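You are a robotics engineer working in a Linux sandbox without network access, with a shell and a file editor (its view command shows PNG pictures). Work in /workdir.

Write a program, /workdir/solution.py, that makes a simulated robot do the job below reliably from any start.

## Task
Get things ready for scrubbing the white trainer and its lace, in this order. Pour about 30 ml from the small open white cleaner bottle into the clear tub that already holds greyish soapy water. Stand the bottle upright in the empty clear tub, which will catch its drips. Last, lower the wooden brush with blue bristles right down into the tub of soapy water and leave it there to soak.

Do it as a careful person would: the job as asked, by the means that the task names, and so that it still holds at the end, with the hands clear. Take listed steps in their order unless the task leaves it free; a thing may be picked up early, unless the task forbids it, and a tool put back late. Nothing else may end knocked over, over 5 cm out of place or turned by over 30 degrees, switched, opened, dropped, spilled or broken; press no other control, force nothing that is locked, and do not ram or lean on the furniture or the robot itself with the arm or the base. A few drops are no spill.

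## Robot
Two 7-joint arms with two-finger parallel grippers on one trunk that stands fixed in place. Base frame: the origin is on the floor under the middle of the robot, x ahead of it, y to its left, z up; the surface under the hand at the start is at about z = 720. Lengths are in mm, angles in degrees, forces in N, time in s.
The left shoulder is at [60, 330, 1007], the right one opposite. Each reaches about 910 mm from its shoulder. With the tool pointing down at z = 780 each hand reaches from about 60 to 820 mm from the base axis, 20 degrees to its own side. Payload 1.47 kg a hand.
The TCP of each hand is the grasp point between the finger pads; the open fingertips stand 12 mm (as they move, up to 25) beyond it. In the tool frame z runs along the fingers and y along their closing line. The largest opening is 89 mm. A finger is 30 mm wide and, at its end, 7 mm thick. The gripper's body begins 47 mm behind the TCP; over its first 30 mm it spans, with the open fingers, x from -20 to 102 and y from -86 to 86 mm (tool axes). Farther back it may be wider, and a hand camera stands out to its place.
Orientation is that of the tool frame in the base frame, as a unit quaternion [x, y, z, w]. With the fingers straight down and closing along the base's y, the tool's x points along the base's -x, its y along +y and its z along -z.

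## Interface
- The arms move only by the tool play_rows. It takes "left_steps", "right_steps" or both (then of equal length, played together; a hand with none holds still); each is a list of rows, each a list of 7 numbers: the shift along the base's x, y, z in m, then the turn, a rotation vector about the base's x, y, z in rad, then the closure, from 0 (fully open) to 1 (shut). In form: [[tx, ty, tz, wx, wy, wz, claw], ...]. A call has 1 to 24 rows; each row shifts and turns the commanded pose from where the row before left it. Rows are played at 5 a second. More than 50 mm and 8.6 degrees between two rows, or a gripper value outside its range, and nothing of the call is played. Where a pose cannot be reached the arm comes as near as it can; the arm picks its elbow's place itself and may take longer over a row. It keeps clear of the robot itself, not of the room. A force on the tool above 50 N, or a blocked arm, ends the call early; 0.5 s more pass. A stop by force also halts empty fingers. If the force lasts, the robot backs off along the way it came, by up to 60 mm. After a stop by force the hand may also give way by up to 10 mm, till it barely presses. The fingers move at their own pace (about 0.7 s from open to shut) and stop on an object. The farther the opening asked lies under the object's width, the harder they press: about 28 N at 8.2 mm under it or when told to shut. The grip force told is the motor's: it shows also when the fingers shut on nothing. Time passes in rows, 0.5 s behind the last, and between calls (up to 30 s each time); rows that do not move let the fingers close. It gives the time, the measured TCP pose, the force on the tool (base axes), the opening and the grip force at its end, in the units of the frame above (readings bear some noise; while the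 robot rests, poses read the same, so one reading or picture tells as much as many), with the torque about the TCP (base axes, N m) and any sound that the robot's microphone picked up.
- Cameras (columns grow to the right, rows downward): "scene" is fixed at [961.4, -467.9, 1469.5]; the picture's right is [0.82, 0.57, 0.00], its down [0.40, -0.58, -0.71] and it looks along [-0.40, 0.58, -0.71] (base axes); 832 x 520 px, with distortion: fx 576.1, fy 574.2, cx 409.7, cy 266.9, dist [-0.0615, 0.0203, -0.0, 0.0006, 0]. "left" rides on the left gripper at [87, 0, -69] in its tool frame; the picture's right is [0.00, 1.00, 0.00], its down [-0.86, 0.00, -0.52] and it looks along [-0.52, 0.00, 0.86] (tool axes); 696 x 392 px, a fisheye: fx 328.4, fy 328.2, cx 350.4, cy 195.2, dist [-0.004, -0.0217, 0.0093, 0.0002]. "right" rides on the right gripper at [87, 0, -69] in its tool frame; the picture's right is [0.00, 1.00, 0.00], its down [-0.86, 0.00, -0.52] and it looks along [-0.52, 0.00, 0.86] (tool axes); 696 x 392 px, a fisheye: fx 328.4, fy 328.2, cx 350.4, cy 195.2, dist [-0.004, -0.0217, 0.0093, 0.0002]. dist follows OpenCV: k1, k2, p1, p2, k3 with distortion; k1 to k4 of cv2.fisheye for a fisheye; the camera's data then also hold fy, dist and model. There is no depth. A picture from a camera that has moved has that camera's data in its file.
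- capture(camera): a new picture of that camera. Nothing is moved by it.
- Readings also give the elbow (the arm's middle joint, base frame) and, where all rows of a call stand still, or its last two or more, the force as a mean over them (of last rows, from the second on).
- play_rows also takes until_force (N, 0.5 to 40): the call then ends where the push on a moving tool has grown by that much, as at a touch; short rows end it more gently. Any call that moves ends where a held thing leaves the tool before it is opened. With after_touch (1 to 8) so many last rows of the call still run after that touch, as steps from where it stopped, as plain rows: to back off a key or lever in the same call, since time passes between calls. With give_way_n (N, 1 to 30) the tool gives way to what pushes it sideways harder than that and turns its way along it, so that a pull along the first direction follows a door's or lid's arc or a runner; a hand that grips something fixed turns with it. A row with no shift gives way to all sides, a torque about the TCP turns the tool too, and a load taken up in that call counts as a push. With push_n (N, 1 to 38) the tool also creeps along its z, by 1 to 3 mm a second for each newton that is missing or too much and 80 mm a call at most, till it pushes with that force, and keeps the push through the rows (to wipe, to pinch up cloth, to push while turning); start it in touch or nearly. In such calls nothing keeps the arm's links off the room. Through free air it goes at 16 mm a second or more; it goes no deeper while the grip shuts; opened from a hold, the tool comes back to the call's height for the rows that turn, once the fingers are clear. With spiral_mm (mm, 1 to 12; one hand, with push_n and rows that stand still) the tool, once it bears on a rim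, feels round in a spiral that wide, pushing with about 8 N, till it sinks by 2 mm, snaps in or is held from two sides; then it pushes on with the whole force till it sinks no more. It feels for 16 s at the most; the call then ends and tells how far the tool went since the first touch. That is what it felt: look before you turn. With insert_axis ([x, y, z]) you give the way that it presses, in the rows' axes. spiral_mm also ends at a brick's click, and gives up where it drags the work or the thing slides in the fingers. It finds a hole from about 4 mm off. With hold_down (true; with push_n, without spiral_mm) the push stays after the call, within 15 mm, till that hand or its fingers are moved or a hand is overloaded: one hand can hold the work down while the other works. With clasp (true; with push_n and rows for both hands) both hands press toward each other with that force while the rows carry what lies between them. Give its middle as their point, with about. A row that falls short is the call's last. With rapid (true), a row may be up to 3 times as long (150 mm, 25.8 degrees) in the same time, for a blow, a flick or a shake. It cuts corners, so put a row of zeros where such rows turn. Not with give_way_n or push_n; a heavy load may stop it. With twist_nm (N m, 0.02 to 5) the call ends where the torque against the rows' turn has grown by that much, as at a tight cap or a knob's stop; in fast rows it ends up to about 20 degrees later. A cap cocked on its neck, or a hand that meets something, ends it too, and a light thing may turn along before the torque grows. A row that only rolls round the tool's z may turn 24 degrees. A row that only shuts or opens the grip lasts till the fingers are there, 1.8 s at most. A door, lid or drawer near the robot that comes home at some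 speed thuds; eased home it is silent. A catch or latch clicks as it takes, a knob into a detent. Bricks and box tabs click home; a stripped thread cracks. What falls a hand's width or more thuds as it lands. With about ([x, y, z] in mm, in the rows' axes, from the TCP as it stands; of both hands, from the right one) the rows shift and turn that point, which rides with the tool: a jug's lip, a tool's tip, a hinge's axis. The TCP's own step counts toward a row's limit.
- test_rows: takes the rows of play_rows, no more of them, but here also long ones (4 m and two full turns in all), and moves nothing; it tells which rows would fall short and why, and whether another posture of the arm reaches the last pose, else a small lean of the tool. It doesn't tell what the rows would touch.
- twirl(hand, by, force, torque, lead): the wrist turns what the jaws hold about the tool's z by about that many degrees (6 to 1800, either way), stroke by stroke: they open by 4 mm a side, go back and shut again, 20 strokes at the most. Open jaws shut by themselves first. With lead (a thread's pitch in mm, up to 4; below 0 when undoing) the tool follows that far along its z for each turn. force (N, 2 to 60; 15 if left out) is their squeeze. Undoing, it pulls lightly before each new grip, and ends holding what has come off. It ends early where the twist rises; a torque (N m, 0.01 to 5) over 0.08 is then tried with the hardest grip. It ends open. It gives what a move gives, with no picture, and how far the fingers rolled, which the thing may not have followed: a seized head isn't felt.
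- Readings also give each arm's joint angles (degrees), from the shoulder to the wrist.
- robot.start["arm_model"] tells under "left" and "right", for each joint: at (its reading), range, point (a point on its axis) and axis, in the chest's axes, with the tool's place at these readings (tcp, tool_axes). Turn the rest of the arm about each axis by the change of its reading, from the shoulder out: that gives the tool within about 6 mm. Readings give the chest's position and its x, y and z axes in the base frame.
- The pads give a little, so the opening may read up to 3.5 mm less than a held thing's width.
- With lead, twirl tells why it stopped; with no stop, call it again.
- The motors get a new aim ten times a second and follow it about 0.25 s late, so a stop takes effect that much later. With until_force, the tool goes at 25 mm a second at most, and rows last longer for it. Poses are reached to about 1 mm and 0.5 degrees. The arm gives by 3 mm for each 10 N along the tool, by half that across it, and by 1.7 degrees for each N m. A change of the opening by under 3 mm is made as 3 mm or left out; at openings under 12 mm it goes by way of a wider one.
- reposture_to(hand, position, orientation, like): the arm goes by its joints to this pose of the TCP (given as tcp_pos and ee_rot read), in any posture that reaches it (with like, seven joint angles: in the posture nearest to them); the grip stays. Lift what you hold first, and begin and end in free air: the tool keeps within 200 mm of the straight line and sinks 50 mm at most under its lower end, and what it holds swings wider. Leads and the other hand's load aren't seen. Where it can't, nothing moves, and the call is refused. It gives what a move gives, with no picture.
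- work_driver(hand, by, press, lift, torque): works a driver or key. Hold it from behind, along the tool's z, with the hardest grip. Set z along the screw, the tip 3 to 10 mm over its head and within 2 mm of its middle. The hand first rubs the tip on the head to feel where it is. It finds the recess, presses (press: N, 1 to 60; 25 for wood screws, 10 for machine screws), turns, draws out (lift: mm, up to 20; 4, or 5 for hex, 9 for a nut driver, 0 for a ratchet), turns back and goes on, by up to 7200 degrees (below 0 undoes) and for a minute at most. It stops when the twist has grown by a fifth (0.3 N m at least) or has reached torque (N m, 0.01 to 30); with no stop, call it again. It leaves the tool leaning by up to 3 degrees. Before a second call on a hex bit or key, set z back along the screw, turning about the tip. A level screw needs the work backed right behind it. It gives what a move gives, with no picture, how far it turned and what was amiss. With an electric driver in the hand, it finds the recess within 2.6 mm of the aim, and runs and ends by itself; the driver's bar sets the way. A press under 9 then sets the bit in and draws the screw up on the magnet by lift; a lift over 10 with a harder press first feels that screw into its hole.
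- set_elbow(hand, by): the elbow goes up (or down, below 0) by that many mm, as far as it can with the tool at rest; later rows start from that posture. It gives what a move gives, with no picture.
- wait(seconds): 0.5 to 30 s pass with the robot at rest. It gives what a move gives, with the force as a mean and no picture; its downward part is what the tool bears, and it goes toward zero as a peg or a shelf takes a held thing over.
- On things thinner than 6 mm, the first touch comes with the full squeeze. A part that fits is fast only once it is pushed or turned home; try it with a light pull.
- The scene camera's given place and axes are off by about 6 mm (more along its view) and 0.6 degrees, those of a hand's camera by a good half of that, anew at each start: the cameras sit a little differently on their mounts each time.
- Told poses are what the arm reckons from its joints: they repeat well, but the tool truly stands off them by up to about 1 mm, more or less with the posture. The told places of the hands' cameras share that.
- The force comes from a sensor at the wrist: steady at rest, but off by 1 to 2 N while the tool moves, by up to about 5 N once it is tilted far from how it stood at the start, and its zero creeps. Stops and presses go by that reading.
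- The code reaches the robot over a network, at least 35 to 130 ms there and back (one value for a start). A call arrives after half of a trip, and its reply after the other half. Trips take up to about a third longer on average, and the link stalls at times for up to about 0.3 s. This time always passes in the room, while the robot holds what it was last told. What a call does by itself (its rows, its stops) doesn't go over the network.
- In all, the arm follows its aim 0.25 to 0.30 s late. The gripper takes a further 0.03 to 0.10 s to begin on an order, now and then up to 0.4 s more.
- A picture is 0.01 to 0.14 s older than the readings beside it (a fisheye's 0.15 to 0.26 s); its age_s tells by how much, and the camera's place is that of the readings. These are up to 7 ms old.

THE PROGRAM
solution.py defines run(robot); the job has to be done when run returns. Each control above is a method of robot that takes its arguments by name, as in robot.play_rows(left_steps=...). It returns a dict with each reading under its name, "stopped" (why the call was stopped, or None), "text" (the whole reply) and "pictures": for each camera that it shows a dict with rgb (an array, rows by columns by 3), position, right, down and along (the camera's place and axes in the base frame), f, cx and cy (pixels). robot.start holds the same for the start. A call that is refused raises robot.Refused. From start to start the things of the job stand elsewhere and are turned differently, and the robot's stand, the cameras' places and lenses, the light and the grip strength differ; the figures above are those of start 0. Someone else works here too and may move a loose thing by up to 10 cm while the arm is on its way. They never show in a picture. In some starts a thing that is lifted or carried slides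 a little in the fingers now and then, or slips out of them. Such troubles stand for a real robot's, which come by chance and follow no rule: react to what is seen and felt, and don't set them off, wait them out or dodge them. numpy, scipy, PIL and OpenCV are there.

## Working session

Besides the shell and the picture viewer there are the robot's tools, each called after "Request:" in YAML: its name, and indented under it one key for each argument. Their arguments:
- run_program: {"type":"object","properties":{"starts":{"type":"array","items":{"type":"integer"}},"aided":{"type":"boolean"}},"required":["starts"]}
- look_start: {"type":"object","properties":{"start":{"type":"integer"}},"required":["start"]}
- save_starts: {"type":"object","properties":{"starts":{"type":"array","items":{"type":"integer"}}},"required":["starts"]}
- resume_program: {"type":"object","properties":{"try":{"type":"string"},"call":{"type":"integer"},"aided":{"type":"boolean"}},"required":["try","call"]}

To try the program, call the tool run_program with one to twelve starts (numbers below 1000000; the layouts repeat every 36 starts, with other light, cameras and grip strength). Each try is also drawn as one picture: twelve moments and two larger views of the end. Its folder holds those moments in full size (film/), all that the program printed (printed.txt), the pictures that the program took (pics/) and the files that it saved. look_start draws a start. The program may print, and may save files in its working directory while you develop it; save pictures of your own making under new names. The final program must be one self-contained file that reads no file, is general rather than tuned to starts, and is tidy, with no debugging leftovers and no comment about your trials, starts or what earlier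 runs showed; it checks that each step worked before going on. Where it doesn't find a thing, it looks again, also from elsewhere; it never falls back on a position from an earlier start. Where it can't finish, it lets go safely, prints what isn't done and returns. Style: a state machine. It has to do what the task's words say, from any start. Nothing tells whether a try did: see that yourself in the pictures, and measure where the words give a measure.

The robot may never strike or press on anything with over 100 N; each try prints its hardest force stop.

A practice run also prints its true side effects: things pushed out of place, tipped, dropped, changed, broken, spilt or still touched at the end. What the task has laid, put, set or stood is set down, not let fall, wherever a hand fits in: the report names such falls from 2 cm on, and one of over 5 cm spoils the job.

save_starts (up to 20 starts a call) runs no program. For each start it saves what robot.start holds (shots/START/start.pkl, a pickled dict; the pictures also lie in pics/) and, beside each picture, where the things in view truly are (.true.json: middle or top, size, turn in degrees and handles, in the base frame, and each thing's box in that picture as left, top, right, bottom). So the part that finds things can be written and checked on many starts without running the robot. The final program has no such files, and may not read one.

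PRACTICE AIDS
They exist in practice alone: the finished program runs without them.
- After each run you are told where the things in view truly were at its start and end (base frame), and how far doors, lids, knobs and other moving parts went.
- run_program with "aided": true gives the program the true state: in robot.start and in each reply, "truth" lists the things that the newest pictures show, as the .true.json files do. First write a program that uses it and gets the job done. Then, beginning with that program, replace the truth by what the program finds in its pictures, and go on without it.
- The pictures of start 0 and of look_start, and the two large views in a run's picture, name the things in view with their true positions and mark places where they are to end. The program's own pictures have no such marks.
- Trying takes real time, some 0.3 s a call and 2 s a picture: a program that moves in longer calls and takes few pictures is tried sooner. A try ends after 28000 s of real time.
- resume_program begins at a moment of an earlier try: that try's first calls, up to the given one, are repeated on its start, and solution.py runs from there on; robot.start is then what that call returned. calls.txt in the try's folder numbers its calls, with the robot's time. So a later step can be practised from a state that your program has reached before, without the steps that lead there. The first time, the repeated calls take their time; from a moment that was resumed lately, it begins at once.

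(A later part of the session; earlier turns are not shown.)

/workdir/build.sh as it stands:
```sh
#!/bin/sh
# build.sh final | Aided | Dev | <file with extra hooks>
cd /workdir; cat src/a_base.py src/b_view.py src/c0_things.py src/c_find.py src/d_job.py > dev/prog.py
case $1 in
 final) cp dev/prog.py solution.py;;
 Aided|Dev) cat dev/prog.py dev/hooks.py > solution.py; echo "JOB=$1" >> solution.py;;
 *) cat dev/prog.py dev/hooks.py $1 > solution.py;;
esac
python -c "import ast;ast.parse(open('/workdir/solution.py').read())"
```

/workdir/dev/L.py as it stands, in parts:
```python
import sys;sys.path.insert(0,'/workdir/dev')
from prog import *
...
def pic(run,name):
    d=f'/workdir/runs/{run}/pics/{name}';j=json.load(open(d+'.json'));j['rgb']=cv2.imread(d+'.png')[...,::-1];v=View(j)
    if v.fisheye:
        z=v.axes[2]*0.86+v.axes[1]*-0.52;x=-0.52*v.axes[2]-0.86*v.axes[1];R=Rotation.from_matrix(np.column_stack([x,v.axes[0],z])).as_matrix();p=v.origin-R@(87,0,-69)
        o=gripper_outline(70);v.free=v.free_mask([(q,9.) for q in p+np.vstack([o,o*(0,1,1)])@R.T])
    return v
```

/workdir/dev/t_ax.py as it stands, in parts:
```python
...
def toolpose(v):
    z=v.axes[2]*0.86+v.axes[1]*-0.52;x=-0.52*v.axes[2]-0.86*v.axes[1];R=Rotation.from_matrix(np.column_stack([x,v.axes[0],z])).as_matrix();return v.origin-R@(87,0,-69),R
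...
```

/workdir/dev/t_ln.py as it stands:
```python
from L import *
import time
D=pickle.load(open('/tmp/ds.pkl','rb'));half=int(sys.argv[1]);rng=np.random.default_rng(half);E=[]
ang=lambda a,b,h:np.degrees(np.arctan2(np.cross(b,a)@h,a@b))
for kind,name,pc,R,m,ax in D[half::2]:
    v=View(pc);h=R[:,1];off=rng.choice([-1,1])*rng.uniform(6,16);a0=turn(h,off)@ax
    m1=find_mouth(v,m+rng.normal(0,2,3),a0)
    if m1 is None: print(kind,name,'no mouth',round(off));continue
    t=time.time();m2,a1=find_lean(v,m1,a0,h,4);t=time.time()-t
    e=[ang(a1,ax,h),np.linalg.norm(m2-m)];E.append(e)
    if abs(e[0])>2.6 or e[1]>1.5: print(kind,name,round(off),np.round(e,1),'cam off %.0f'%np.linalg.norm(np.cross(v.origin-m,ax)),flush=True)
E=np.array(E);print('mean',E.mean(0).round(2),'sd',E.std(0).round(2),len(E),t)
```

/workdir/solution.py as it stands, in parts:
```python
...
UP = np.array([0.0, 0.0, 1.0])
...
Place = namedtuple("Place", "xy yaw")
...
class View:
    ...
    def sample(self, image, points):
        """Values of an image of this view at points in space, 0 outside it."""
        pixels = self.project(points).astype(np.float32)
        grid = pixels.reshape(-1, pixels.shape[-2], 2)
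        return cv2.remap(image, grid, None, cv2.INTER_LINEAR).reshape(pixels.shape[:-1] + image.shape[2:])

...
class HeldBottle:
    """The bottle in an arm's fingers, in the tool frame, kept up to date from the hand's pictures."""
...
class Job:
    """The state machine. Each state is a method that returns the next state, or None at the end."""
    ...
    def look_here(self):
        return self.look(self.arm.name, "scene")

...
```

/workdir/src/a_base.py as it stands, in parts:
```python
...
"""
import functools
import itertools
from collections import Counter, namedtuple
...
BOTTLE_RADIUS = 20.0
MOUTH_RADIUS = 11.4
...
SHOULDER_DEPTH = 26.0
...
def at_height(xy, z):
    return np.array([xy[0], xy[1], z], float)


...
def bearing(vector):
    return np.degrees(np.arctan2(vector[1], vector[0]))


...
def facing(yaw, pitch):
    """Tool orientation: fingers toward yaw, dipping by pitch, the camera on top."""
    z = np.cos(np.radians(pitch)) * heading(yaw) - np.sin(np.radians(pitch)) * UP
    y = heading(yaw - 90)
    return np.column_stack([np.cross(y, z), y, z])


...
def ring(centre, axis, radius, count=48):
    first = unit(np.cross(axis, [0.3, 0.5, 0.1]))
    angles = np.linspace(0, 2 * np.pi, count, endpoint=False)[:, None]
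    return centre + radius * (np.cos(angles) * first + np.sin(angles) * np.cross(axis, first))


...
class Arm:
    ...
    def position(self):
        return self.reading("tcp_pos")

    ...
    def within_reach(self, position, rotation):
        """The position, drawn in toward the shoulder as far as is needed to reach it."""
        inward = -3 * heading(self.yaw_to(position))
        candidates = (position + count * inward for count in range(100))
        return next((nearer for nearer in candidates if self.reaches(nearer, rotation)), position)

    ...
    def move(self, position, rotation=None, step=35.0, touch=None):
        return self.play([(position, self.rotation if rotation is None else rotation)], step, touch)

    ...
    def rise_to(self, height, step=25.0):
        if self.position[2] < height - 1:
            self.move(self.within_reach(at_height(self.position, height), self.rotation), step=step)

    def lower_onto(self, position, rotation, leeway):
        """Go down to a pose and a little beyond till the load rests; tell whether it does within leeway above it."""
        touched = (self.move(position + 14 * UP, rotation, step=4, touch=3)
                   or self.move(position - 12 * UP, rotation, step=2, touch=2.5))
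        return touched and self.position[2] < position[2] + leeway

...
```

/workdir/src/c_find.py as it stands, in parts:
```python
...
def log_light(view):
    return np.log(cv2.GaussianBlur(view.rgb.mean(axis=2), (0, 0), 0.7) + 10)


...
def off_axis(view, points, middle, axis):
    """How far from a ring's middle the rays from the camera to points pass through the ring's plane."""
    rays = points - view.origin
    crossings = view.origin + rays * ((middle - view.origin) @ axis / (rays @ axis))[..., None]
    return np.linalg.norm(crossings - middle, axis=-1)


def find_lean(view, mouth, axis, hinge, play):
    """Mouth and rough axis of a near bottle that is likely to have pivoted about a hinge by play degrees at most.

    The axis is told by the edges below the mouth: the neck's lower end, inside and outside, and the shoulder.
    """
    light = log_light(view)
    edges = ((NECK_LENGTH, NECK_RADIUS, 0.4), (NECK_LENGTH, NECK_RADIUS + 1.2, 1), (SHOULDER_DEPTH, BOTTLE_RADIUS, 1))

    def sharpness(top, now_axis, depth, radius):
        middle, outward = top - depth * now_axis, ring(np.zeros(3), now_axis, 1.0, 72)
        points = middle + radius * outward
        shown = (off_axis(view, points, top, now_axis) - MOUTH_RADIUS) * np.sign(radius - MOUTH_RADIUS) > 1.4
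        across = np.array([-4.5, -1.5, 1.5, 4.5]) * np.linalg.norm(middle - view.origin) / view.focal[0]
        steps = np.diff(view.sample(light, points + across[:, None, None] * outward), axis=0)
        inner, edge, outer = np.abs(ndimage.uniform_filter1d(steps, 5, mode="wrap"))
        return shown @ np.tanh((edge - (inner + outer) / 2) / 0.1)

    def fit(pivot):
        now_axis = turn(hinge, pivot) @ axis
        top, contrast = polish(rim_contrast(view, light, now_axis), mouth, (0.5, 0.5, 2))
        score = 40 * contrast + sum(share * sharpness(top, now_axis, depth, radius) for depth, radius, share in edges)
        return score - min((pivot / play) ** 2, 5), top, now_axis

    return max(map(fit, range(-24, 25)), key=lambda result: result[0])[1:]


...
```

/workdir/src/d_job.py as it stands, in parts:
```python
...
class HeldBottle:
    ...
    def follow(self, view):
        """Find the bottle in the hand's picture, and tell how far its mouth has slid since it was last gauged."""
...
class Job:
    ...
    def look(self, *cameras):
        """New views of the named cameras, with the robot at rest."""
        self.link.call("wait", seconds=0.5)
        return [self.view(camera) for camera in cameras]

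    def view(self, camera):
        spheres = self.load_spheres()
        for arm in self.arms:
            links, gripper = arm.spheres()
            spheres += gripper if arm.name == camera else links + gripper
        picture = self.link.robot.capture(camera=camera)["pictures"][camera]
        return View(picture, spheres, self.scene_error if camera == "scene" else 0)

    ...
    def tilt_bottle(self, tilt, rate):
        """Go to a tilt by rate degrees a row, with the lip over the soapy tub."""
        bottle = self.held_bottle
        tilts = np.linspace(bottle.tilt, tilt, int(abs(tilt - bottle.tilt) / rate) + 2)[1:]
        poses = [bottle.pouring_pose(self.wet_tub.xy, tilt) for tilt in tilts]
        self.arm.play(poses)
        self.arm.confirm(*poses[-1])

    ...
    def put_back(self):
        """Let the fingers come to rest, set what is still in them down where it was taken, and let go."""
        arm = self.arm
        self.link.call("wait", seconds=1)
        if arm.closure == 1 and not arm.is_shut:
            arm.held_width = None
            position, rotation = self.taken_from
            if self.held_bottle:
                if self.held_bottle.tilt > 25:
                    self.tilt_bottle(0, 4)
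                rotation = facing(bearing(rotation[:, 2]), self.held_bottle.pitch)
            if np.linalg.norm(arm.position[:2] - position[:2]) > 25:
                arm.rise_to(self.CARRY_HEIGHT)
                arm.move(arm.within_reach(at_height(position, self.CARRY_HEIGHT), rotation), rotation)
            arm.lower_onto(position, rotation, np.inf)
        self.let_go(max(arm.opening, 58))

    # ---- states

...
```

```bash
cd /workdir && python - <<'E'
p='src/c_find.py';s=open(p).read()
s=s.replace('''    The axis is told by the edges below the mouth: the neck's lower end, inside and outside, and the shoulder.
    """
    light = log_light(view)
''','''    The axis is told by the edges below the mouth: the neck's lower end, inside and outside, and the shoulder.
    The shoulder must also be as white as the rim, where the bench would be yellower.
    """
    light = log_light(view)
    yellow = np.log(cv2.GaussianBlur(view.rgb, (0, 0), 1.2) + 10) @ np.float32([0, 1, -1])
''')
s=s.replace('''    def fit(pivot):
''','''    def bench_on_shoulder(top, now_axis):
        points = ring(top - SHOULDER_DEPTH * now_axis, now_axis, BOTTLE_RADIUS - 1.5, 72)
        tint = view.sample(yellow, points) - np.median(view.sample(yellow, ring(top, now_axis, MOUTH_RADIUS)))
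        return (off_axis(view, points, top, now_axis) > MOUTH_RADIUS + 1.4) @ np.clip((tint - 0.02) / 0.04, 0, 1)

    def fit(pivot):
''')
s=s.replace("return score - min((pivot / play) ** 2, 5), top, now_axis","return score - 2 * bench_on_shoulder(top, now_axis) - min((pivot / play) ** 2, 5), top, now_axis")
open(p,'w').write(s)
p='src/d_job.py';s=open(p).read()
old=s[s.index("            position, rotation = self.taken_from\n"):s.index("            arm.lower_onto(position, rotation, np.inf)")]
new='''            position, rotation = self.taken_from
            if self.held_bottle and self.held_bottle.tilt > 25:
                self.tilt_bottle(0, 4)
            if np.linalg.norm(arm.position[:2] - position[:2]) > 25:
                arm.rise_to(self.CARRY_HEIGHT)
                arm.move(arm.within_reach(at_height(position, self.CARRY_HEIGHT), rotation), rotation)
            if self.held_bottle:
                # However badly it sits in the fingers, it has to come down upright.
                with contextlib.suppress(Trouble):
                    self.held_bottle.follow(self.look(arm.name)[0])
                rotation = facing(bearing(rotation[:, 2]), self.held_bottle.pitch)
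'''
s=s.replace(old,new);open(p,'w').write(s)
p='src/a_base.py';s=open(p).read()
s=s.replace('import functools\n','import contextlib\nimport functools\n');open(p,'w').write(s)
E
./build.sh final; awk 'length>120' solution.py; python dev/t_ax.py 068_start1157 034_right 038_right 042_right 045_right 052_right 058_right 064_right; cd dev; (OMP_NUM_THREADS=1 python t_ln.py 0 & OMP_NUM_THREADS=1 python t_ln.py 1; wait)
```

```text
038_right hand pitch 34.8 believed 35.4 [ 35.4  -0.  -15.9] 52.2249096992869
042_right hand pitch 34.8 believed 35.4 [ 35.5   0.  -16. ] 52.25364247827024
045_right hand pitch 35.5 believed 35.4 [ 35.7   0.1 -16.1] 51.03673300372793
052_right hand pitch 21.3 believed 39.4 [ 30.5   0.5 -17.6] ('slide', np.float64(5.5))
058_right hand pitch 38.0 believed 40.3 [ 25.8   0.2 -19.5] None
064_right hand pitch 22.8 believed 45.3 [ 16.    0.5 -20. ] the bottle has slid too far down
piv 1048_1 -16 [-9.5  3.5] cam off 32
log 16_51_28 10 [3.  0.2] cam off 17
log 18_56_19 10 [2.8 0.4] cam off 4
log 18_56_21 -14 [3.6 0.4] cam off 4
log 20_69_25 -16 [3.3 0.1] cam off 2
log 23_69_21 14 [-4.2  0.1] cam off 1
bad 074 -13 [3.2 0.6] cam off 32
mean [0.2  0.15] sd [1.4  0.33] 112 0.33341026306152344
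mean [0.29 0.12] sd [0.9  0.12] 113 0.5552353858947754
```

```bash
cd /workdir/dev && mkdir -p /tmp/old && cp solution_v9.py /tmp/old/prog.py && sed 's#/workdir/dev#/tmp/old#' L.py > /tmp/old/L.py && cp lib.py t_ln.py /tmp/old/ && cd /tmp/old && (OMP_NUM_THREADS=1 python t_ln.py 0 & OMP_NUM_THREADS=1 python t_ln.py 1; wait); cd /workdir; cp solution.py dev/solution_v10.py; diff dev/solution_v9.py solution.py
```

```text
piv 1048_1 -16 [-9.5  3.5] cam off 32
log 16_51_28 10 [3.  0.2] cam off 17
log 18_56_19 10 [2.8 0.4] cam off 4
log 18_56_21 -14 [3.6 0.4] cam off 4
log 20_69_25 -16 [3.3 0.1] cam off 2
mean [0.28 0.12] sd [0.91 0.12] 113 0.4384164810180664
log 23_69_21 14 [-4.2  0.1] cam off 1
bad 074 -13 [3.2 0.6] cam off 32
mean [0.18 0.15] sd [1.4  0.33] 112 0.318371057510376
4a5
> import contextlib
637a639
>     The shoulder must also be as white as the rim, where the bench would be yellower.
639a642
>     yellow = np.log(cv2.GaussianBlur(view.rgb, (0, 0), 1.2) + 10) @ np.float32([0, 1, -1])
650a654,658
>     def bench_on_shoulder(top, now_axis):
>         points = ring(top - SHOULDER_DEPTH * now_axis, now_axis, BOTTLE_RADIUS - 1.5, 72)
>         tint = view.sample(yellow, points) - np.median(view.sample(yellow, ring(top, now_axis, MOUTH_RADIUS)))
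>         return (off_axis(view, points, top, now_axis) > MOUTH_RADIUS + 1.4) @ np.clip((tint - 0.02) / 0.04, 0, 1)
> 
655c663
<         return score - min((pivot / play) ** 2, 5), top, now_axis
---
>         return score - 2 * bench_on_shoulder(top, now_axis) - min((pivot / play) ** 2, 5), top, now_axis
1072,1075c1080,1081
<             if self.held_bottle:
<                 if self.held_bottle.tilt > 25:
<                     self.tilt_bottle(0, 4)
<                 rotation = facing(bearing(rotation[:, 2]), self.held_bottle.pitch)
---
>             if self.held_bottle and self.held_bottle.tilt > 25:
>                 self.tilt_bottle(0, 4)
1078a1085,1089
>             if self.held_bottle:
>                 # However badly it sits in the fingers, it has to come down upright.
>                 with contextlib.suppress(Trouble):
>                     self.held_bottle.follow(self.look(arm.name)[0])
>                 rotation = facing(bearing(rotation[:, 2]), self.held_bottle.pitch)
```

Request:
run_program:
  starts: [1157,1163,1164,1165,1166,1167,1169,1170,1171,1172,1173,1174]

```text
start 1157: the program ran to its end; ended at 179 s after 113 calls; force stops 0; side effects: none; picture: runs/070_start1157/film.png
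truly, at the start (base frame, mm): white cleaner bottle middle [760.0, -147.0, 777.0], turned -129.0 degrees; right plastic tub middle [568.0, -6.0, 751.0], turned -111.0 degrees; left plastic tub middle [600.0, -185.0, 751.0], turned 97.0 degrees; blue scrubbing brush middle [809.0, 141.0, 737.0], turned -47.0 degrees; purple toothbrush middle [574.0, 161.0, 728.0], turned 40.0 degrees; black suede brush middle [630.0, 259.0, 730.0], turned -20.0 degrees
truly, at the end (base frame, mm): white cleaner bottle middle [601.0, -184.0, 781.0], turned -128.0 degrees; right plastic tub middle [568.0, -5.0, 751.0], turned -111.0 degrees; left plastic tub middle [600.0, -185.0, 751.0], turned 97.0 degrees; blue scrubbing brush middle [567.0, -1.0, 741.0], turned -21.0 degrees; white shoelace middle [555.0, 429.0, 735.0]; unlaced white trainer middle [680.0, 486.0, 773.0], turned -138.0 degrees; black suede brush middle [630.0, 259.0, 730.0], turned -20.0 degrees; sponge middle [730.0, -330.0, 736.0]; purple toothbrush middle [574.0, 161.0, 728.0], turned 40.0 degrees; red cloth middle [739.0, 354.0, 733.0], its own corners [[571.0, 359.0, 743.0], [752.0, 344.0, 725.0], [831.0, 437.0, 723.0], [788.0, 363.0, 773.0]], 45% lying open
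truly, parts that move: spray bottle trigger turns from 0 (shut) to 20 (open) degrees: -0 at the start, -0 to -0 on the way, -0 at the end
Done: about 30 ml poured, the bottle stands in the empty tub, the brush soaks.

start 1163: the program ran to its end; ended at 227 s after 140 calls; force stops 0; side effects: none; picture: runs/070_start1163/film.png
truly, at the start (base frame, mm): white cleaner bottle middle [889.0, 84.0, 777.0], turned -9.0 degrees; right plastic tub middle [607.0, 13.0, 751.0], turned -87.0 degrees; left plastic tub middle [650.0, -160.0, 751.0], turned -90.0 degrees; blue scrubbing brush middle [742.0, 131.0, 737.0], turned 75.0 degrees; purple toothbrush middle [574.0, 161.0, 728.0], turned 40.0 degrees; black suede brush middle [630.0, 259.0, 730.0], turned -20.0 degrees; white shoelace middle [555.0, 429.0, 735.0]
truly, at the end (base frame, mm): white cleaner bottle middle [650.0, -156.0, 781.0], turned -33.0 degrees; right plastic tub middle [607.0, 13.0, 751.0], turned -87.0 degrees; left plastic tub middle [650.0, -160.0, 751.0], turned -90.0 degrees; blue scrubbing brush middle [604.0, 14.0, 741.0], turned 3.0 degrees; white shoelace middle [555.0, 429.0, 735.0]; unlaced white trainer middle [680.0, 486.0, 773.0], turned -138.0 degrees; black suede brush middle [630.0, 259.0, 730.0], turned -20.0 degrees; sponge middle [730.0, -330.0, 736.0]; purple toothbrush middle [574.0, 161.0, 728.0], turned 40.0 degrees; red cloth middle [739.0, 354.0, 733.0], its own corners [[571.0, 359.0, 743.0], [752.0, 344.0, 725.0], [831.0, 437.0, 723.0], [788.0, 363.0, 773.0]], 45% lying open
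truly, parts that move: spray bottle trigger turns from 0 (shut) to 20 (open) degrees: -0 at the start, -0 to -0 on the way, -0 at the end
take_brush: the hand met something beside the brush
Done: about 30 ml poured, the bottle stands in the empty tub, the brush soaks.

start 1164: the program ran to its end; ended at 174 s after 108 calls; force stops 0; side effects: none; picture: runs/070_start1164/film.png
truly, at the start (base frame, mm): white cleaner bottle middle [904.0, 66.0, 777.0], turned -5.0 degrees; right plastic tub middle [613.0, -12.0, 751.0], turned -76.0 degrees; left plastic tub middle [659.0, -190.0, 751.0], turned -104.0 degrees; blue scrubbing brush middle [808.0, 166.0, 737.0], turned 113.0 degrees
truly, at the end (base frame, mm): white cleaner bottle middle [661.0, -188.0, 781.0], turned -28.0 degrees; right plastic tub middle [613.0, -12.0, 751.0], turned -76.0 degrees; left plastic tub middle [659.0, -190.0, 751.0], turned -104.0 degrees; blue scrubbing brush middle [614.0, -9.0, 741.0], turned -167.0 degrees; white shoelace middle [555.0, 429.0, 735.0]; unlaced white trainer middle [680.0, 486.0, 773.0], turned -138.0 degrees; black suede brush middle [630.0, 259.0, 730.0], turned -20.0 degrees; sponge middle [730.0, -330.0, 736.0]; purple toothbrush middle [574.0, 161.0, 728.0], turned 40.0 degrees; red cloth middle [739.0, 354.0, 733.0], its own corners [[571.0, 359.0, 743.0], [752.0, 344.0, 725.0], [831.0, 437.0, 723.0], [788.0, 363.0, 773.0]], 45% lying open
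truly, parts that move: spray bottle trigger turns from 0 (shut) to 20 (open) degrees: -0 at the start, -0 to -0 on the way, -0 at the end
Done: about 30 ml poured, the bottle stands in the empty tub, the brush soaks.

start 1165: the program ran to its end; ended at 184 s after 111 calls; force stops 0; side effects: none; picture: runs/070_start1165/film.png
truly, at the start (base frame, mm): white cleaner bottle middle [850.0, -29.0, 777.0], turned 179.0 degrees; right plastic tub middle [580.0, 10.0, 751.0], turned 0.0 degrees; left plastic tub middle [618.0, -171.0, 751.0], turned -88.0 degrees; blue scrubbing brush middle [832.0, 134.0, 737.0], turned -150.0 degrees; purple toothbrush middle [574.0, 161.0, 728.0], turned 40.0 degrees; black suede brush middle [630.0, 259.0, 730.0], turned -20.0 degrees
truly, at the end (base frame, mm): white cleaner bottle middle [614.0, -167.0, 781.0], turned 173.0 degrees; right plastic tub middle [580.0, 10.0, 751.0], turned 0.0 degrees; left plastic tub middle [618.0, -171.0, 751.0], turned -88.0 degrees; blue scrubbing brush middle [581.0, 5.0, 741.0], turned 90.0 degrees; white shoelace middle [555.0, 429.0, 735.0]; unlaced white trainer middle [680.0, 486.0, 773.0], turned -138.0 degrees; black suede brush middle [630.0, 259.0, 730.0], turned -20.0 degrees; sponge middle [730.0, -330.0, 736.0]; purple toothbrush middle [574.0, 161.0, 728.0], turned 40.0 degrees; red cloth middle [739.0, 354.0, 733.0], its own corners [[571.0, 359.0, 743.0], [752.0, 344.0, 725.0], [831.0, 437.0, 723.0], [788.0, 363.0, 773.0]], 45% lying open
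truly, parts that move: spray bottle trigger turns from 0 (shut) to 20 (open) degrees: -0 at the start, -0 to -0 on the way, -0 at the end
Done: about 30 ml poured, the bottle stands in the empty tub, the brush soaks.

start 1166: the program ran to its end; ended at 175 s after 108 calls; force stops 0; side effects: none; picture: runs/070_start1166/film.png
truly, at the start (base frame, mm): white cleaner bottle middle [870.0, 183.0, 777.0], turned -116.0 degrees; right plastic tub middle [580.0, 60.0, 751.0], turned 0.0 degrees; left plastic tub middle [650.0, -110.0, 751.0], turned -90.0 degrees; blue scrubbing brush middle [747.0, 144.0, 737.0], turned 81.0 degrees; sponge middle [730.0, -280.0, 736.0]
truly, at the end (base frame, mm): white cleaner bottle middle [650.0, -109.0, 781.0], turned -144.0 degrees; right plastic tub middle [580.0, 60.0, 751.0], turned 0.0 degrees; left plastic tub middle [650.0, -110.0, 751.0], turned -90.0 degrees; blue scrubbing brush middle [582.0, 62.0, 741.0], turned 90.0 degrees; white shoelace middle [555.0, 479.0, 735.0]; black suede brush middle [630.0, 309.0, 730.0], turned -20.0 degrees; purple toothbrush middle [574.0, 211.0, 728.0], turned 40.0 degrees; unlaced white trainer middle [680.0, 536.0, 773.0], turned -138.0 degrees; red cloth middle [739.0, 404.0, 733.0], its own corners [[571.0, 409.0, 743.0], [752.0, 394.0, 725.0], [831.0, 487.0, 723.0], [788.0, 413.0, 773.0]], 45% lying open; sponge middle [730.0, -280.0, 736.0]
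truly, parts that move: spray bottle trigger turns from 0 (shut) to 20 (open) degrees: -0 at the start, -0 to -0 on the way, -0 at the end
Done: about 30 ml poured, the bottle stands in the empty tub, the brush soaks.

start 1167: the program ran to its end; ended at 347 s after 219 calls; force stops 0; side effects: none; picture: runs/070_start1167/film.png
truly, at the start (base frame, mm): white cleaner bottle middle [924.0, 141.0, 777.0], turned -74.0 degrees; right plastic tub middle [625.0, 114.0, 751.0], turned 77.0 degrees; left plastic tub middle [650.0, -60.0, 751.0], turned -90.0 degrees; blue scrubbing brush middle [824.0, 250.0, 737.0], turned -89.0 degrees; sponge middle [730.0, -230.0, 736.0]
truly, at the end (base frame, mm): white cleaner bottle middle [646.0, -58.0, 781.0], turned -105.0 degrees; right plastic tub middle [625.0, 113.0, 751.0], turned 77.0 degrees; left plastic tub middle [650.0, -60.0, 751.0], turned -90.0 degrees; blue scrubbing brush middle [621.0, 109.0, 741.0], turned -13.0 degrees; white shoelace middle [555.0, 529.0, 735.0]; purple toothbrush middle [574.0, 261.0, 728.0], turned 40.0 degrees; black suede brush middle [630.0, 359.0, 730.0], turned -20.0 degrees; red cloth middle [740.0, 454.0, 733.0], its own corners [[571.0, 459.0, 743.0], [752.0, 444.0, 725.0], [831.0, 537.0, 723.0], [788.0, 463.0, 773.0]], 45% lying open; unlaced white trainer middle [680.0, 586.0, 773.0], turned -138.0 degrees; sponge middle [730.0, -230.0, 736.0]
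truly, parts that move: spray bottle trigger turns from 0 (shut) to 20 (open) degrees: -0 at the start, -0 to -0 on the way, -0 at the end; small spray bottle trigger turns from 0 (shut) to 20 (open) degrees: -0 at the start, -0 to -0 on the way, -0 at the end
soak_brush: the held thing has slipped
take_brush: the held thing has slipped
take_brush: the hand met something beside the brush
Done: about 30 ml poured, the bottle stands in the empty tub, the brush soaks.

start 1169: the program ran to its end; ended at 269 s after 165 calls; force stops 0; side effects: none; picture: runs/070_start1169/film.png
truly, at the start (base frame, mm): white cleaner bottle middle [776.0, -107.0, 777.0], turned 130.0 degrees; right plastic tub middle [580.0, 10.0, 751.0], turned 0.0 degrees; left plastic tub middle [650.0, -160.0, 751.0], turned -90.0 degrees; blue scrubbing brush middle [699.0, 166.0, 737.0], turned -97.0 degrees; purple toothbrush middle [574.0, 161.0, 728.0], turned 40.0 degrees; black suede brush middle [630.0, 259.0, 730.0], turned -20.0 degrees; white shoelace middle [555.0, 429.0, 735.0]
truly, at the end (base frame, mm): white cleaner bottle middle [650.0, -159.0, 781.0], turned 124.0 degrees; right plastic tub middle [580.0, 10.0, 751.0], turned 0.0 degrees; left plastic tub middle [650.0, -160.0, 751.0], turned -90.0 degrees; blue scrubbing brush middle [582.0, 11.0, 741.0], turned -91.0 degrees; white shoelace middle [555.0, 429.0, 735.0]; unlaced white trainer middle [680.0, 486.0, 773.0], turned -138.0 degrees; black suede brush middle [630.0, 259.0, 730.0], turned -20.0 degrees; sponge middle [730.0, -330.0, 736.0]; purple toothbrush middle [574.0, 161.0, 728.0], turned 40.0 degrees; red cloth middle [739.0, 354.0, 733.0], its own corners [[571.0,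 359.0, 743.0], [752.0, 344.0, 725.0], [831.0, 437.0, 723.0], [788.0, 363.0, 773.0]], 45% lying open
truly, parts that move: spray bottle trigger turns from 0 (shut) to 20 (open) degrees: -0 at the start, -0 to -0 on the way, -0 at the end
take_bottle: the bottle has slid too far down
Done: about 31 ml poured, the bottle stands in the empty tub, the brush soaks.

start 1170: the program ran to its end; ended at 183 s after 113 calls; force stops 0; side effects: none; picture: runs/070_start1170/film.png
truly, at the start (base frame, mm): white cleaner bottle middle [917.0, 123.0, 777.0], turned 135.0 degrees; right plastic tub middle [580.0, 10.0, 751.0], turned 0.0 degrees; left plastic tub middle [630.0, -178.0, 751.0], turned -80.0 degrees; blue scrubbing brush middle [744.0, 107.0, 737.0], turned -158.0 degrees; purple toothbrush middle [574.0, 161.0, 728.0], turned 40.0 degrees; black suede brush middle [630.0, 259.0, 730.0], turned -20.0 degrees; white shoelace middle [555.0, 429.0, 735.0]; red cloth middle [739.0, 354.0, 733.0], its own corners [[571.0, 359.0, 743.0], [752.0, 344.0, 725.0], [831.0, 437.0, 723.0], [788.0, 363.0, 773.0]], 45% lying open; unlaced white trainer middle [680.0, 486.0, 773.0], turned -138.0 degrees
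truly, at the end (base frame, mm): white cleaner bottle middle [635.0, -179.0, 781.0], turned 106.0 degrees; right plastic tub middle [580.0, 10.0, 751.0], turned 0.0 degrees; left plastic tub middle [630.0, -178.0, 751.0], turned -80.0 degrees; blue scrubbing brush middle [581.0, 6.0, 741.0], turned 90.0 degrees; white shoelace middle [555.0, 429.0, 735.0]; unlaced white trainer middle [680.0, 486.0, 773.0], turned -138.0 degrees; black suede brush middle [630.0, 259.0, 730.0], turned -20.0 degrees; sponge middle [730.0, -330.0, 736.0]; purple toothbrush middle [574.0, 161.0, 728.0], turned 40.0 degrees; red cloth middle [739.0, 354.0, 733.0], its own corners [[571.0, 359.0, 743.0], [752.0, 344.0, 725.0], [831.0, 437.0, 723.0], [788.0, 363.0, 773.0]], 45% lying open
truly, parts that move: spray bottle trigger turns from 0 (shut) to 20 (open) degrees: -0 at the start, -0 to -0 on the way, -0 at the end
Done: about 30 ml poured, the bottle stands in the empty tub, the brush soaks.

start 1171: the program ran to its end; ended at 246 s after 147 calls; force stops 0; side effects: none; picture: runs/070_start1171/film.png
truly, at the start (base frame, mm): white cleaner bottle middle [903.0, 88.0, 777.0], turned 53.0 degrees; right plastic tub middle [580.0, 10.0, 751.0], turned 0.0 degrees; left plastic tub middle [650.0, -160.0, 751.0], turned -90.0 degrees; blue scrubbing brush middle [787.0, 185.0, 737.0], turned -40.0 degrees; purple toothbrush middle [574.0, 161.0, 728.0], turned 40.0 degrees; black suede brush middle [630.0, 259.0, 730.0], turned -20.0 degrees; white shoelace middle [555.0, 429.0, 735.0]
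truly, at the end (base frame, mm): white cleaner bottle middle [648.0, -160.0, 781.0], turned 32.0 degrees; right plastic tub middle [580.0, 10.0, 751.0], turned 0.0 degrees; left plastic tub middle [650.0, -160.0, 751.0], turned -90.0 degrees; blue scrubbing brush middle [580.0, 11.0, 741.0], turned -91.0 degrees; white shoelace middle [555.0, 429.0, 735.0]; unlaced white trainer middle [680.0, 486.0, 773.0], turned -138.0 degrees; black suede brush middle [630.0, 259.0, 730.0], turned -20.0 degrees; sponge middle [730.0, -330.0, 736.0]; purple toothbrush middle [574.0, 161.0, 728.0], turned 40.0 degrees; red cloth middle [739.0, 354.0, 733.0], its own corners [[571.0, 359.0, 743.0], [752.0, 344.0, 725.0], [831.0, 437.0, 723.0], [788.0, 363.0, 773.0]], 45% lying open
truly, parts that move: spray bottle trigger turns from 0 (shut) to 20 (open) degrees: -0 at the start, -0 to -0 on the way, -0 at the end
take_bottle: the held thing has slipped
Done: about 32 ml poured, the bottle stands in the empty tub, the brush soaks.

start 1172: the program ran to its end; ended at 199 s after 122 calls; force stops 0; side effects: none; picture: runs/070_start1172/film.png
truly, at the start (base frame, mm): white cleaner bottle middle [805.0, -235.0, 777.0], turned -66.0 degrees; right plastic tub middle [582.0, -54.0, 751.0], turned 75.0 degrees; left plastic tub middle [650.0, -210.0, 751.0], turned -90.0 degrees; blue scrubbing brush middle [772.0, 51.0, 737.0], turned -8.0 degrees; purple toothbrush middle [574.0, 111.0, 728.0], turned 40.0 degrees; black suede brush middle [630.0, 209.0, 730.0], turned -20.0 degrees; white shoelace middle [555.0, 379.0, 735.0]
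truly, at the end (base frame, mm): white cleaner bottle middle [647.0, -211.0, 781.0], turned -61.0 degrees; right plastic tub middle [582.0, -54.0, 751.0], turned 75.0 degrees; left plastic tub middle [650.0, -210.0, 751.0], turned -90.0 degrees; blue scrubbing brush middle [584.0, -58.0, 741.0], turned -15.0 degrees; white shoelace middle [555.0, 379.0, 735.0]; unlaced white trainer middle [680.0, 436.0, 773.0], turned -138.0 degrees; sponge middle [730.0, -380.0, 736.0]; black suede brush middle [630.0, 209.0, 730.0], turned -20.0 degrees; red cloth middle [739.0, 304.0, 733.0], its own corners [[571.0, 309.0, 743.0], [752.0, 294.0, 725.0], [830.0, 387.0, 723.0], [788.0, 313.0, 773.0]], 45% lying open; purple toothbrush middle [574.0, 111.0, 728.0], turned 40.0 degrees; lace loop middle [590.0, 767.0, 813.0]
truly, parts that move: spray bottle trigger turns from 0 (shut) to 20 (open) degrees: -0 at the start, -0 to -0 on the way, -0 at the end; small spray bottle trigger turns from 0 (shut) to 20 (open) degrees: -0 at the start, -0 to -0 on the way, -0 at the end
Done: about 30 ml poured, the bottle stands in the empty tub, the brush soaks.

start 1173: the program ran to its end; ended at 324 s after 193 calls; force stops 0; side effects: none; picture: runs/070_start1173/film.png
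truly, at the start (base frame, mm): white cleaner bottle middle [758.0, -9.0, 777.0], turned -81.0 degrees; right plastic tub middle [617.0, 0.0, 751.0], turned 1.0 degrees; left plastic tub middle [650.0, -160.0, 751.0], turned -90.0 degrees; blue scrubbing brush middle [771.0, 91.0, 737.0], turned -170.0 degrees; purple toothbrush middle [574.0, 161.0, 728.0], turned 40.0 degrees
truly, at the end (base frame, mm): white cleaner bottle middle [651.0, -158.0, 781.0], turned -92.0 degrees; right plastic tub middle [617.0, 0.0, 751.0], turned 1.0 degrees; left plastic tub middle [650.0, -160.0, 751.0], turned -90.0 degrees; blue scrubbing brush middle [620.0, 4.0, 741.0], turned 92.0 degrees; white shoelace middle [555.0, 429.0, 735.0]; unlaced white trainer middle [680.0, 486.0, 773.0], turned -138.0 degrees; black suede brush middle [630.0, 259.0, 730.0], turned -20.0 degrees; sponge middle [730.0, -330.0, 736.0]; purple toothbrush middle [574.0, 161.0, 728.0], turned 40.0 degrees; red cloth middle [739.0, 354.0, 733.0], its own corners [[571.0, 359.0, 743.0], [752.0, 344.0, 725.0], [831.0, 437.0, 723.0], [788.0, 363.0, 773.0]], 45% lying open
truly, parts that move: spray bottle trigger turns from 0 (shut) to 20 (open) degrees: -0 at the start, -0 to -0 on the way, -0 at the end
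take_bottle: the held thing has slipped
take_bottle: the bottle has slid too far down
Done: about 30 ml poured, the bottle stands in the empty tub, the brush soaks.

start 1174: the program ran to its end; ended at 235 s after 144 calls; force stops 0; side effects: none; picture: runs/070_start1174/film.png
truly, at the start (base frame, mm): white cleaner bottle middle [807.0, -87.0, 777.0], turned -172.0 degrees; right plastic tub middle [630.0, 10.0, 751.0], turned 0.0 degrees; left plastic tub middle [662.0, -169.0, 751.0], turned 87.0 degrees; blue scrubbing brush middle [839.0, 153.0, 737.0], turned 111.0 degrees; purple toothbrush middle [624.0, 161.0, 728.0], turned 40.0 degrees; black suede brush middle [680.0, 259.0, 730.0], turned -20.0 degrees
truly, at the end (base frame, mm): white cleaner bottle middle [664.0, -169.0, 781.0], turned -175.0 degrees; right plastic tub middle [632.0, 10.0, 751.0], turned -1.0 degrees; left plastic tub middle [662.0, -169.0, 751.0], turned 87.0 degrees; blue scrubbing brush middle [637.0, 16.0, 741.0], turned 89.0 degrees; white shoelace middle [605.0, 429.0, 735.0]; unlaced white trainer middle [730.0, 486.0, 773.0], turned -138.0 degrees; black suede brush middle [680.0, 259.0, 730.0], turned -20.0 degrees; purple toothbrush middle [624.0, 161.0, 728.0], turned 40.0 degrees; sponge middle [780.0, -330.0, 736.0]; red cloth middle [789.0, 354.0, 733.0], its own corners [[621.0, 359.0, 743.0], [802.0, 344.0, 725.0], [881.0, 437.0, 723.0], [838.0, 363.0, 773.0]], 45% lying open
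truly, parts that move: spray bottle trigger turns from 0 (shut) to 20 (open) degrees: -0 at the start, -0 to -0 on the way, -0 at the end
Done: about 29 ml poured, the bottle stands in the empty tub, the brush soaks.
```

```bash
cd /workdir; cd dev && python - <<'E'
from L import *
from t_ax import toolpose
p,R=toolpose(pic('068_start1157','034_right'))
open('x17.py','w').write(f'''
def run(robot):
    j=Job(robot);a=j.arm=j.arms[1];a.closure=1;a.held_width=a.opening
    j.wet_tub=Place(np.array([568.,-6.]),-21.);j.dry_tub=Place(np.array([600.,-185.]),7.);j.bottle=np.array([760.,-147.]);j.brush=Place(np.array([809.,141.]),43.)
    j.taken_from=(np.array({p.tolist()}),np.array({R.tolist()}))
    hb=j.held_bottle=HeldBottle(a,np.zeros(3));hb.mouth=hb.gauged_mouth=np.array([25.8,.2,-19.5]);hb.axis=facing(0,40.3).T@UP
    j.full_readings=[52.2,52.3,51.0]
    real=j.survey
    def first():
        j.survey=real
        try: hb.follow(j.look_here()[0])
        finally: print('pitch',hb.pitch,hb.mouth)
        return j.recover
    j.survey=first
    j.run();print('pitch at put-back',hb.pitch,hb.mouth)
''')
E
cd ..; ./build.sh dev/x17.py
```

```text
(no output)
```

Request:
resume_program:
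  try: "068_start1157"
  call: 53

```text
start 1157: the program ran to its end; ended at 370 s after 173 calls; force stops 0; side effects: none; picture: runs/071_start1157/film.png
truly, at the start (base frame, mm): white cleaner bottle middle [760.0, -147.0, 777.0], turned -129.0 degrees; right plastic tub middle [568.0, -6.0, 751.0], turned -111.0 degrees; left plastic tub middle [600.0, -185.0, 751.0], turned 97.0 degrees; blue scrubbing brush middle [809.0, 141.0, 737.0], turned -47.0 degrees; purple toothbrush middle [574.0, 161.0, 728.0], turned 40.0 degrees; black suede brush middle [630.0, 259.0, 730.0], turned -20.0 degrees
truly, at the end (base frame, mm): white cleaner bottle middle [600.0, -185.0, 781.0], turned -129.0 degrees; right plastic tub middle [568.0, -6.0, 751.0], turned -111.0 degrees; left plastic tub middle [600.0, -185.0, 751.0], turned 97.0 degrees; blue scrubbing brush middle [566.0, -4.0, 741.0], turned -21.0 degrees; white shoelace middle [555.0, 429.0, 735.0]; unlaced white trainer middle [680.0, 486.0, 773.0], turned -138.0 degrees; black suede brush middle [630.0, 259.0, 730.0], turned -20.0 degrees; sponge middle [730.0, -330.0, 736.0]; purple toothbrush middle [574.0, 161.0, 728.0], turned 40.0 degrees; red cloth middle [739.0, 354.0, 733.0], its own corners [[571.0, 359.0, 743.0], [752.0, 344.0, 725.0], [831.0, 437.0, 723.0], [788.0, 363.0, 773.0]], 45% lying open
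truly, parts that move: spray bottle trigger turns from 0 (shut) to 20 (open) degrees: -0 at the start, -0 to -0 on the way, -0 at the end
pitch 45.3 [ 17.24162883  -0.94179342 -20.88127964]
soak_brush: the held thing has slipped
Done: about 30 ml poured, the bottle stands in the empty tub, the brush soaks.
pitch at put-back 48.29999999999999 [ 11.62284337  -1.01866825 -21.7078083 ]
```

```bash
cd /workdir && ./build.sh final && cmp solution.py dev/solution_v10.py && echo same; python -m pyflakes solution.py 2>&1 | head; grep -n "print(\|open(\|#" solution.py | cut -c1-110; python - <<'E'
import cv2,glob,numpy as np
t=[]
for r in sorted(glob.glob('runs/070_*')):
    im=cv2.imread(sorted(glob.glob(r+'/film/*.png'))[-1]);h,w=im.shape[:2]
    im=cv2.resize(im[int(.33*h):int(.78*h),int(.24*w):int(.62*w)],(300,222));cv2.putText(im,r[-4:],(4,16),0,0.55,(0,0,255),2);t.append(im)
cv2.imwrite('view/r070.png',np.vstack([np.hstack(t[i:i+4]) for i in range(0,12,4)]))
E
```

```text
same
python3.13: No module named pyflakes
40:# A thing on the table: its middle (x, y) and the heading of its long side.
48:# ---------------------------------------------------------------- geometry
122:# ---------------------------------------------------------------- arms
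308:# ---------------------------------------------------------------- pictures
381:# ---------------------------------------------------------------- things on the bench
388:# A rounded rectangle: its height, half size and corner radius.
591:# ---------------------------------------------------------------- the held bottle
715:# ---------------------------------------------------------------- grips
719:# The tilts at which the bottle stops running, and the ml that it then still holds.
865:# ---------------------------------------------------------------- the job
893:                print(f"{state.__name__}: tried too often")
898:                print(f"{state.__name__}: {trouble}")
919:            print(f"Done: about {self.poured:.0f} ml poured, the bottle stands in the empty tub, the brush
921:            print("Not done:", "; ".join(step for step, done in steps.items() if not done))
923:    # ---- looking
1003:    # ---- moves that several states share
1086:                # However badly it sits in the fingers, it has to come down upright.
1093:    # ---- states
```

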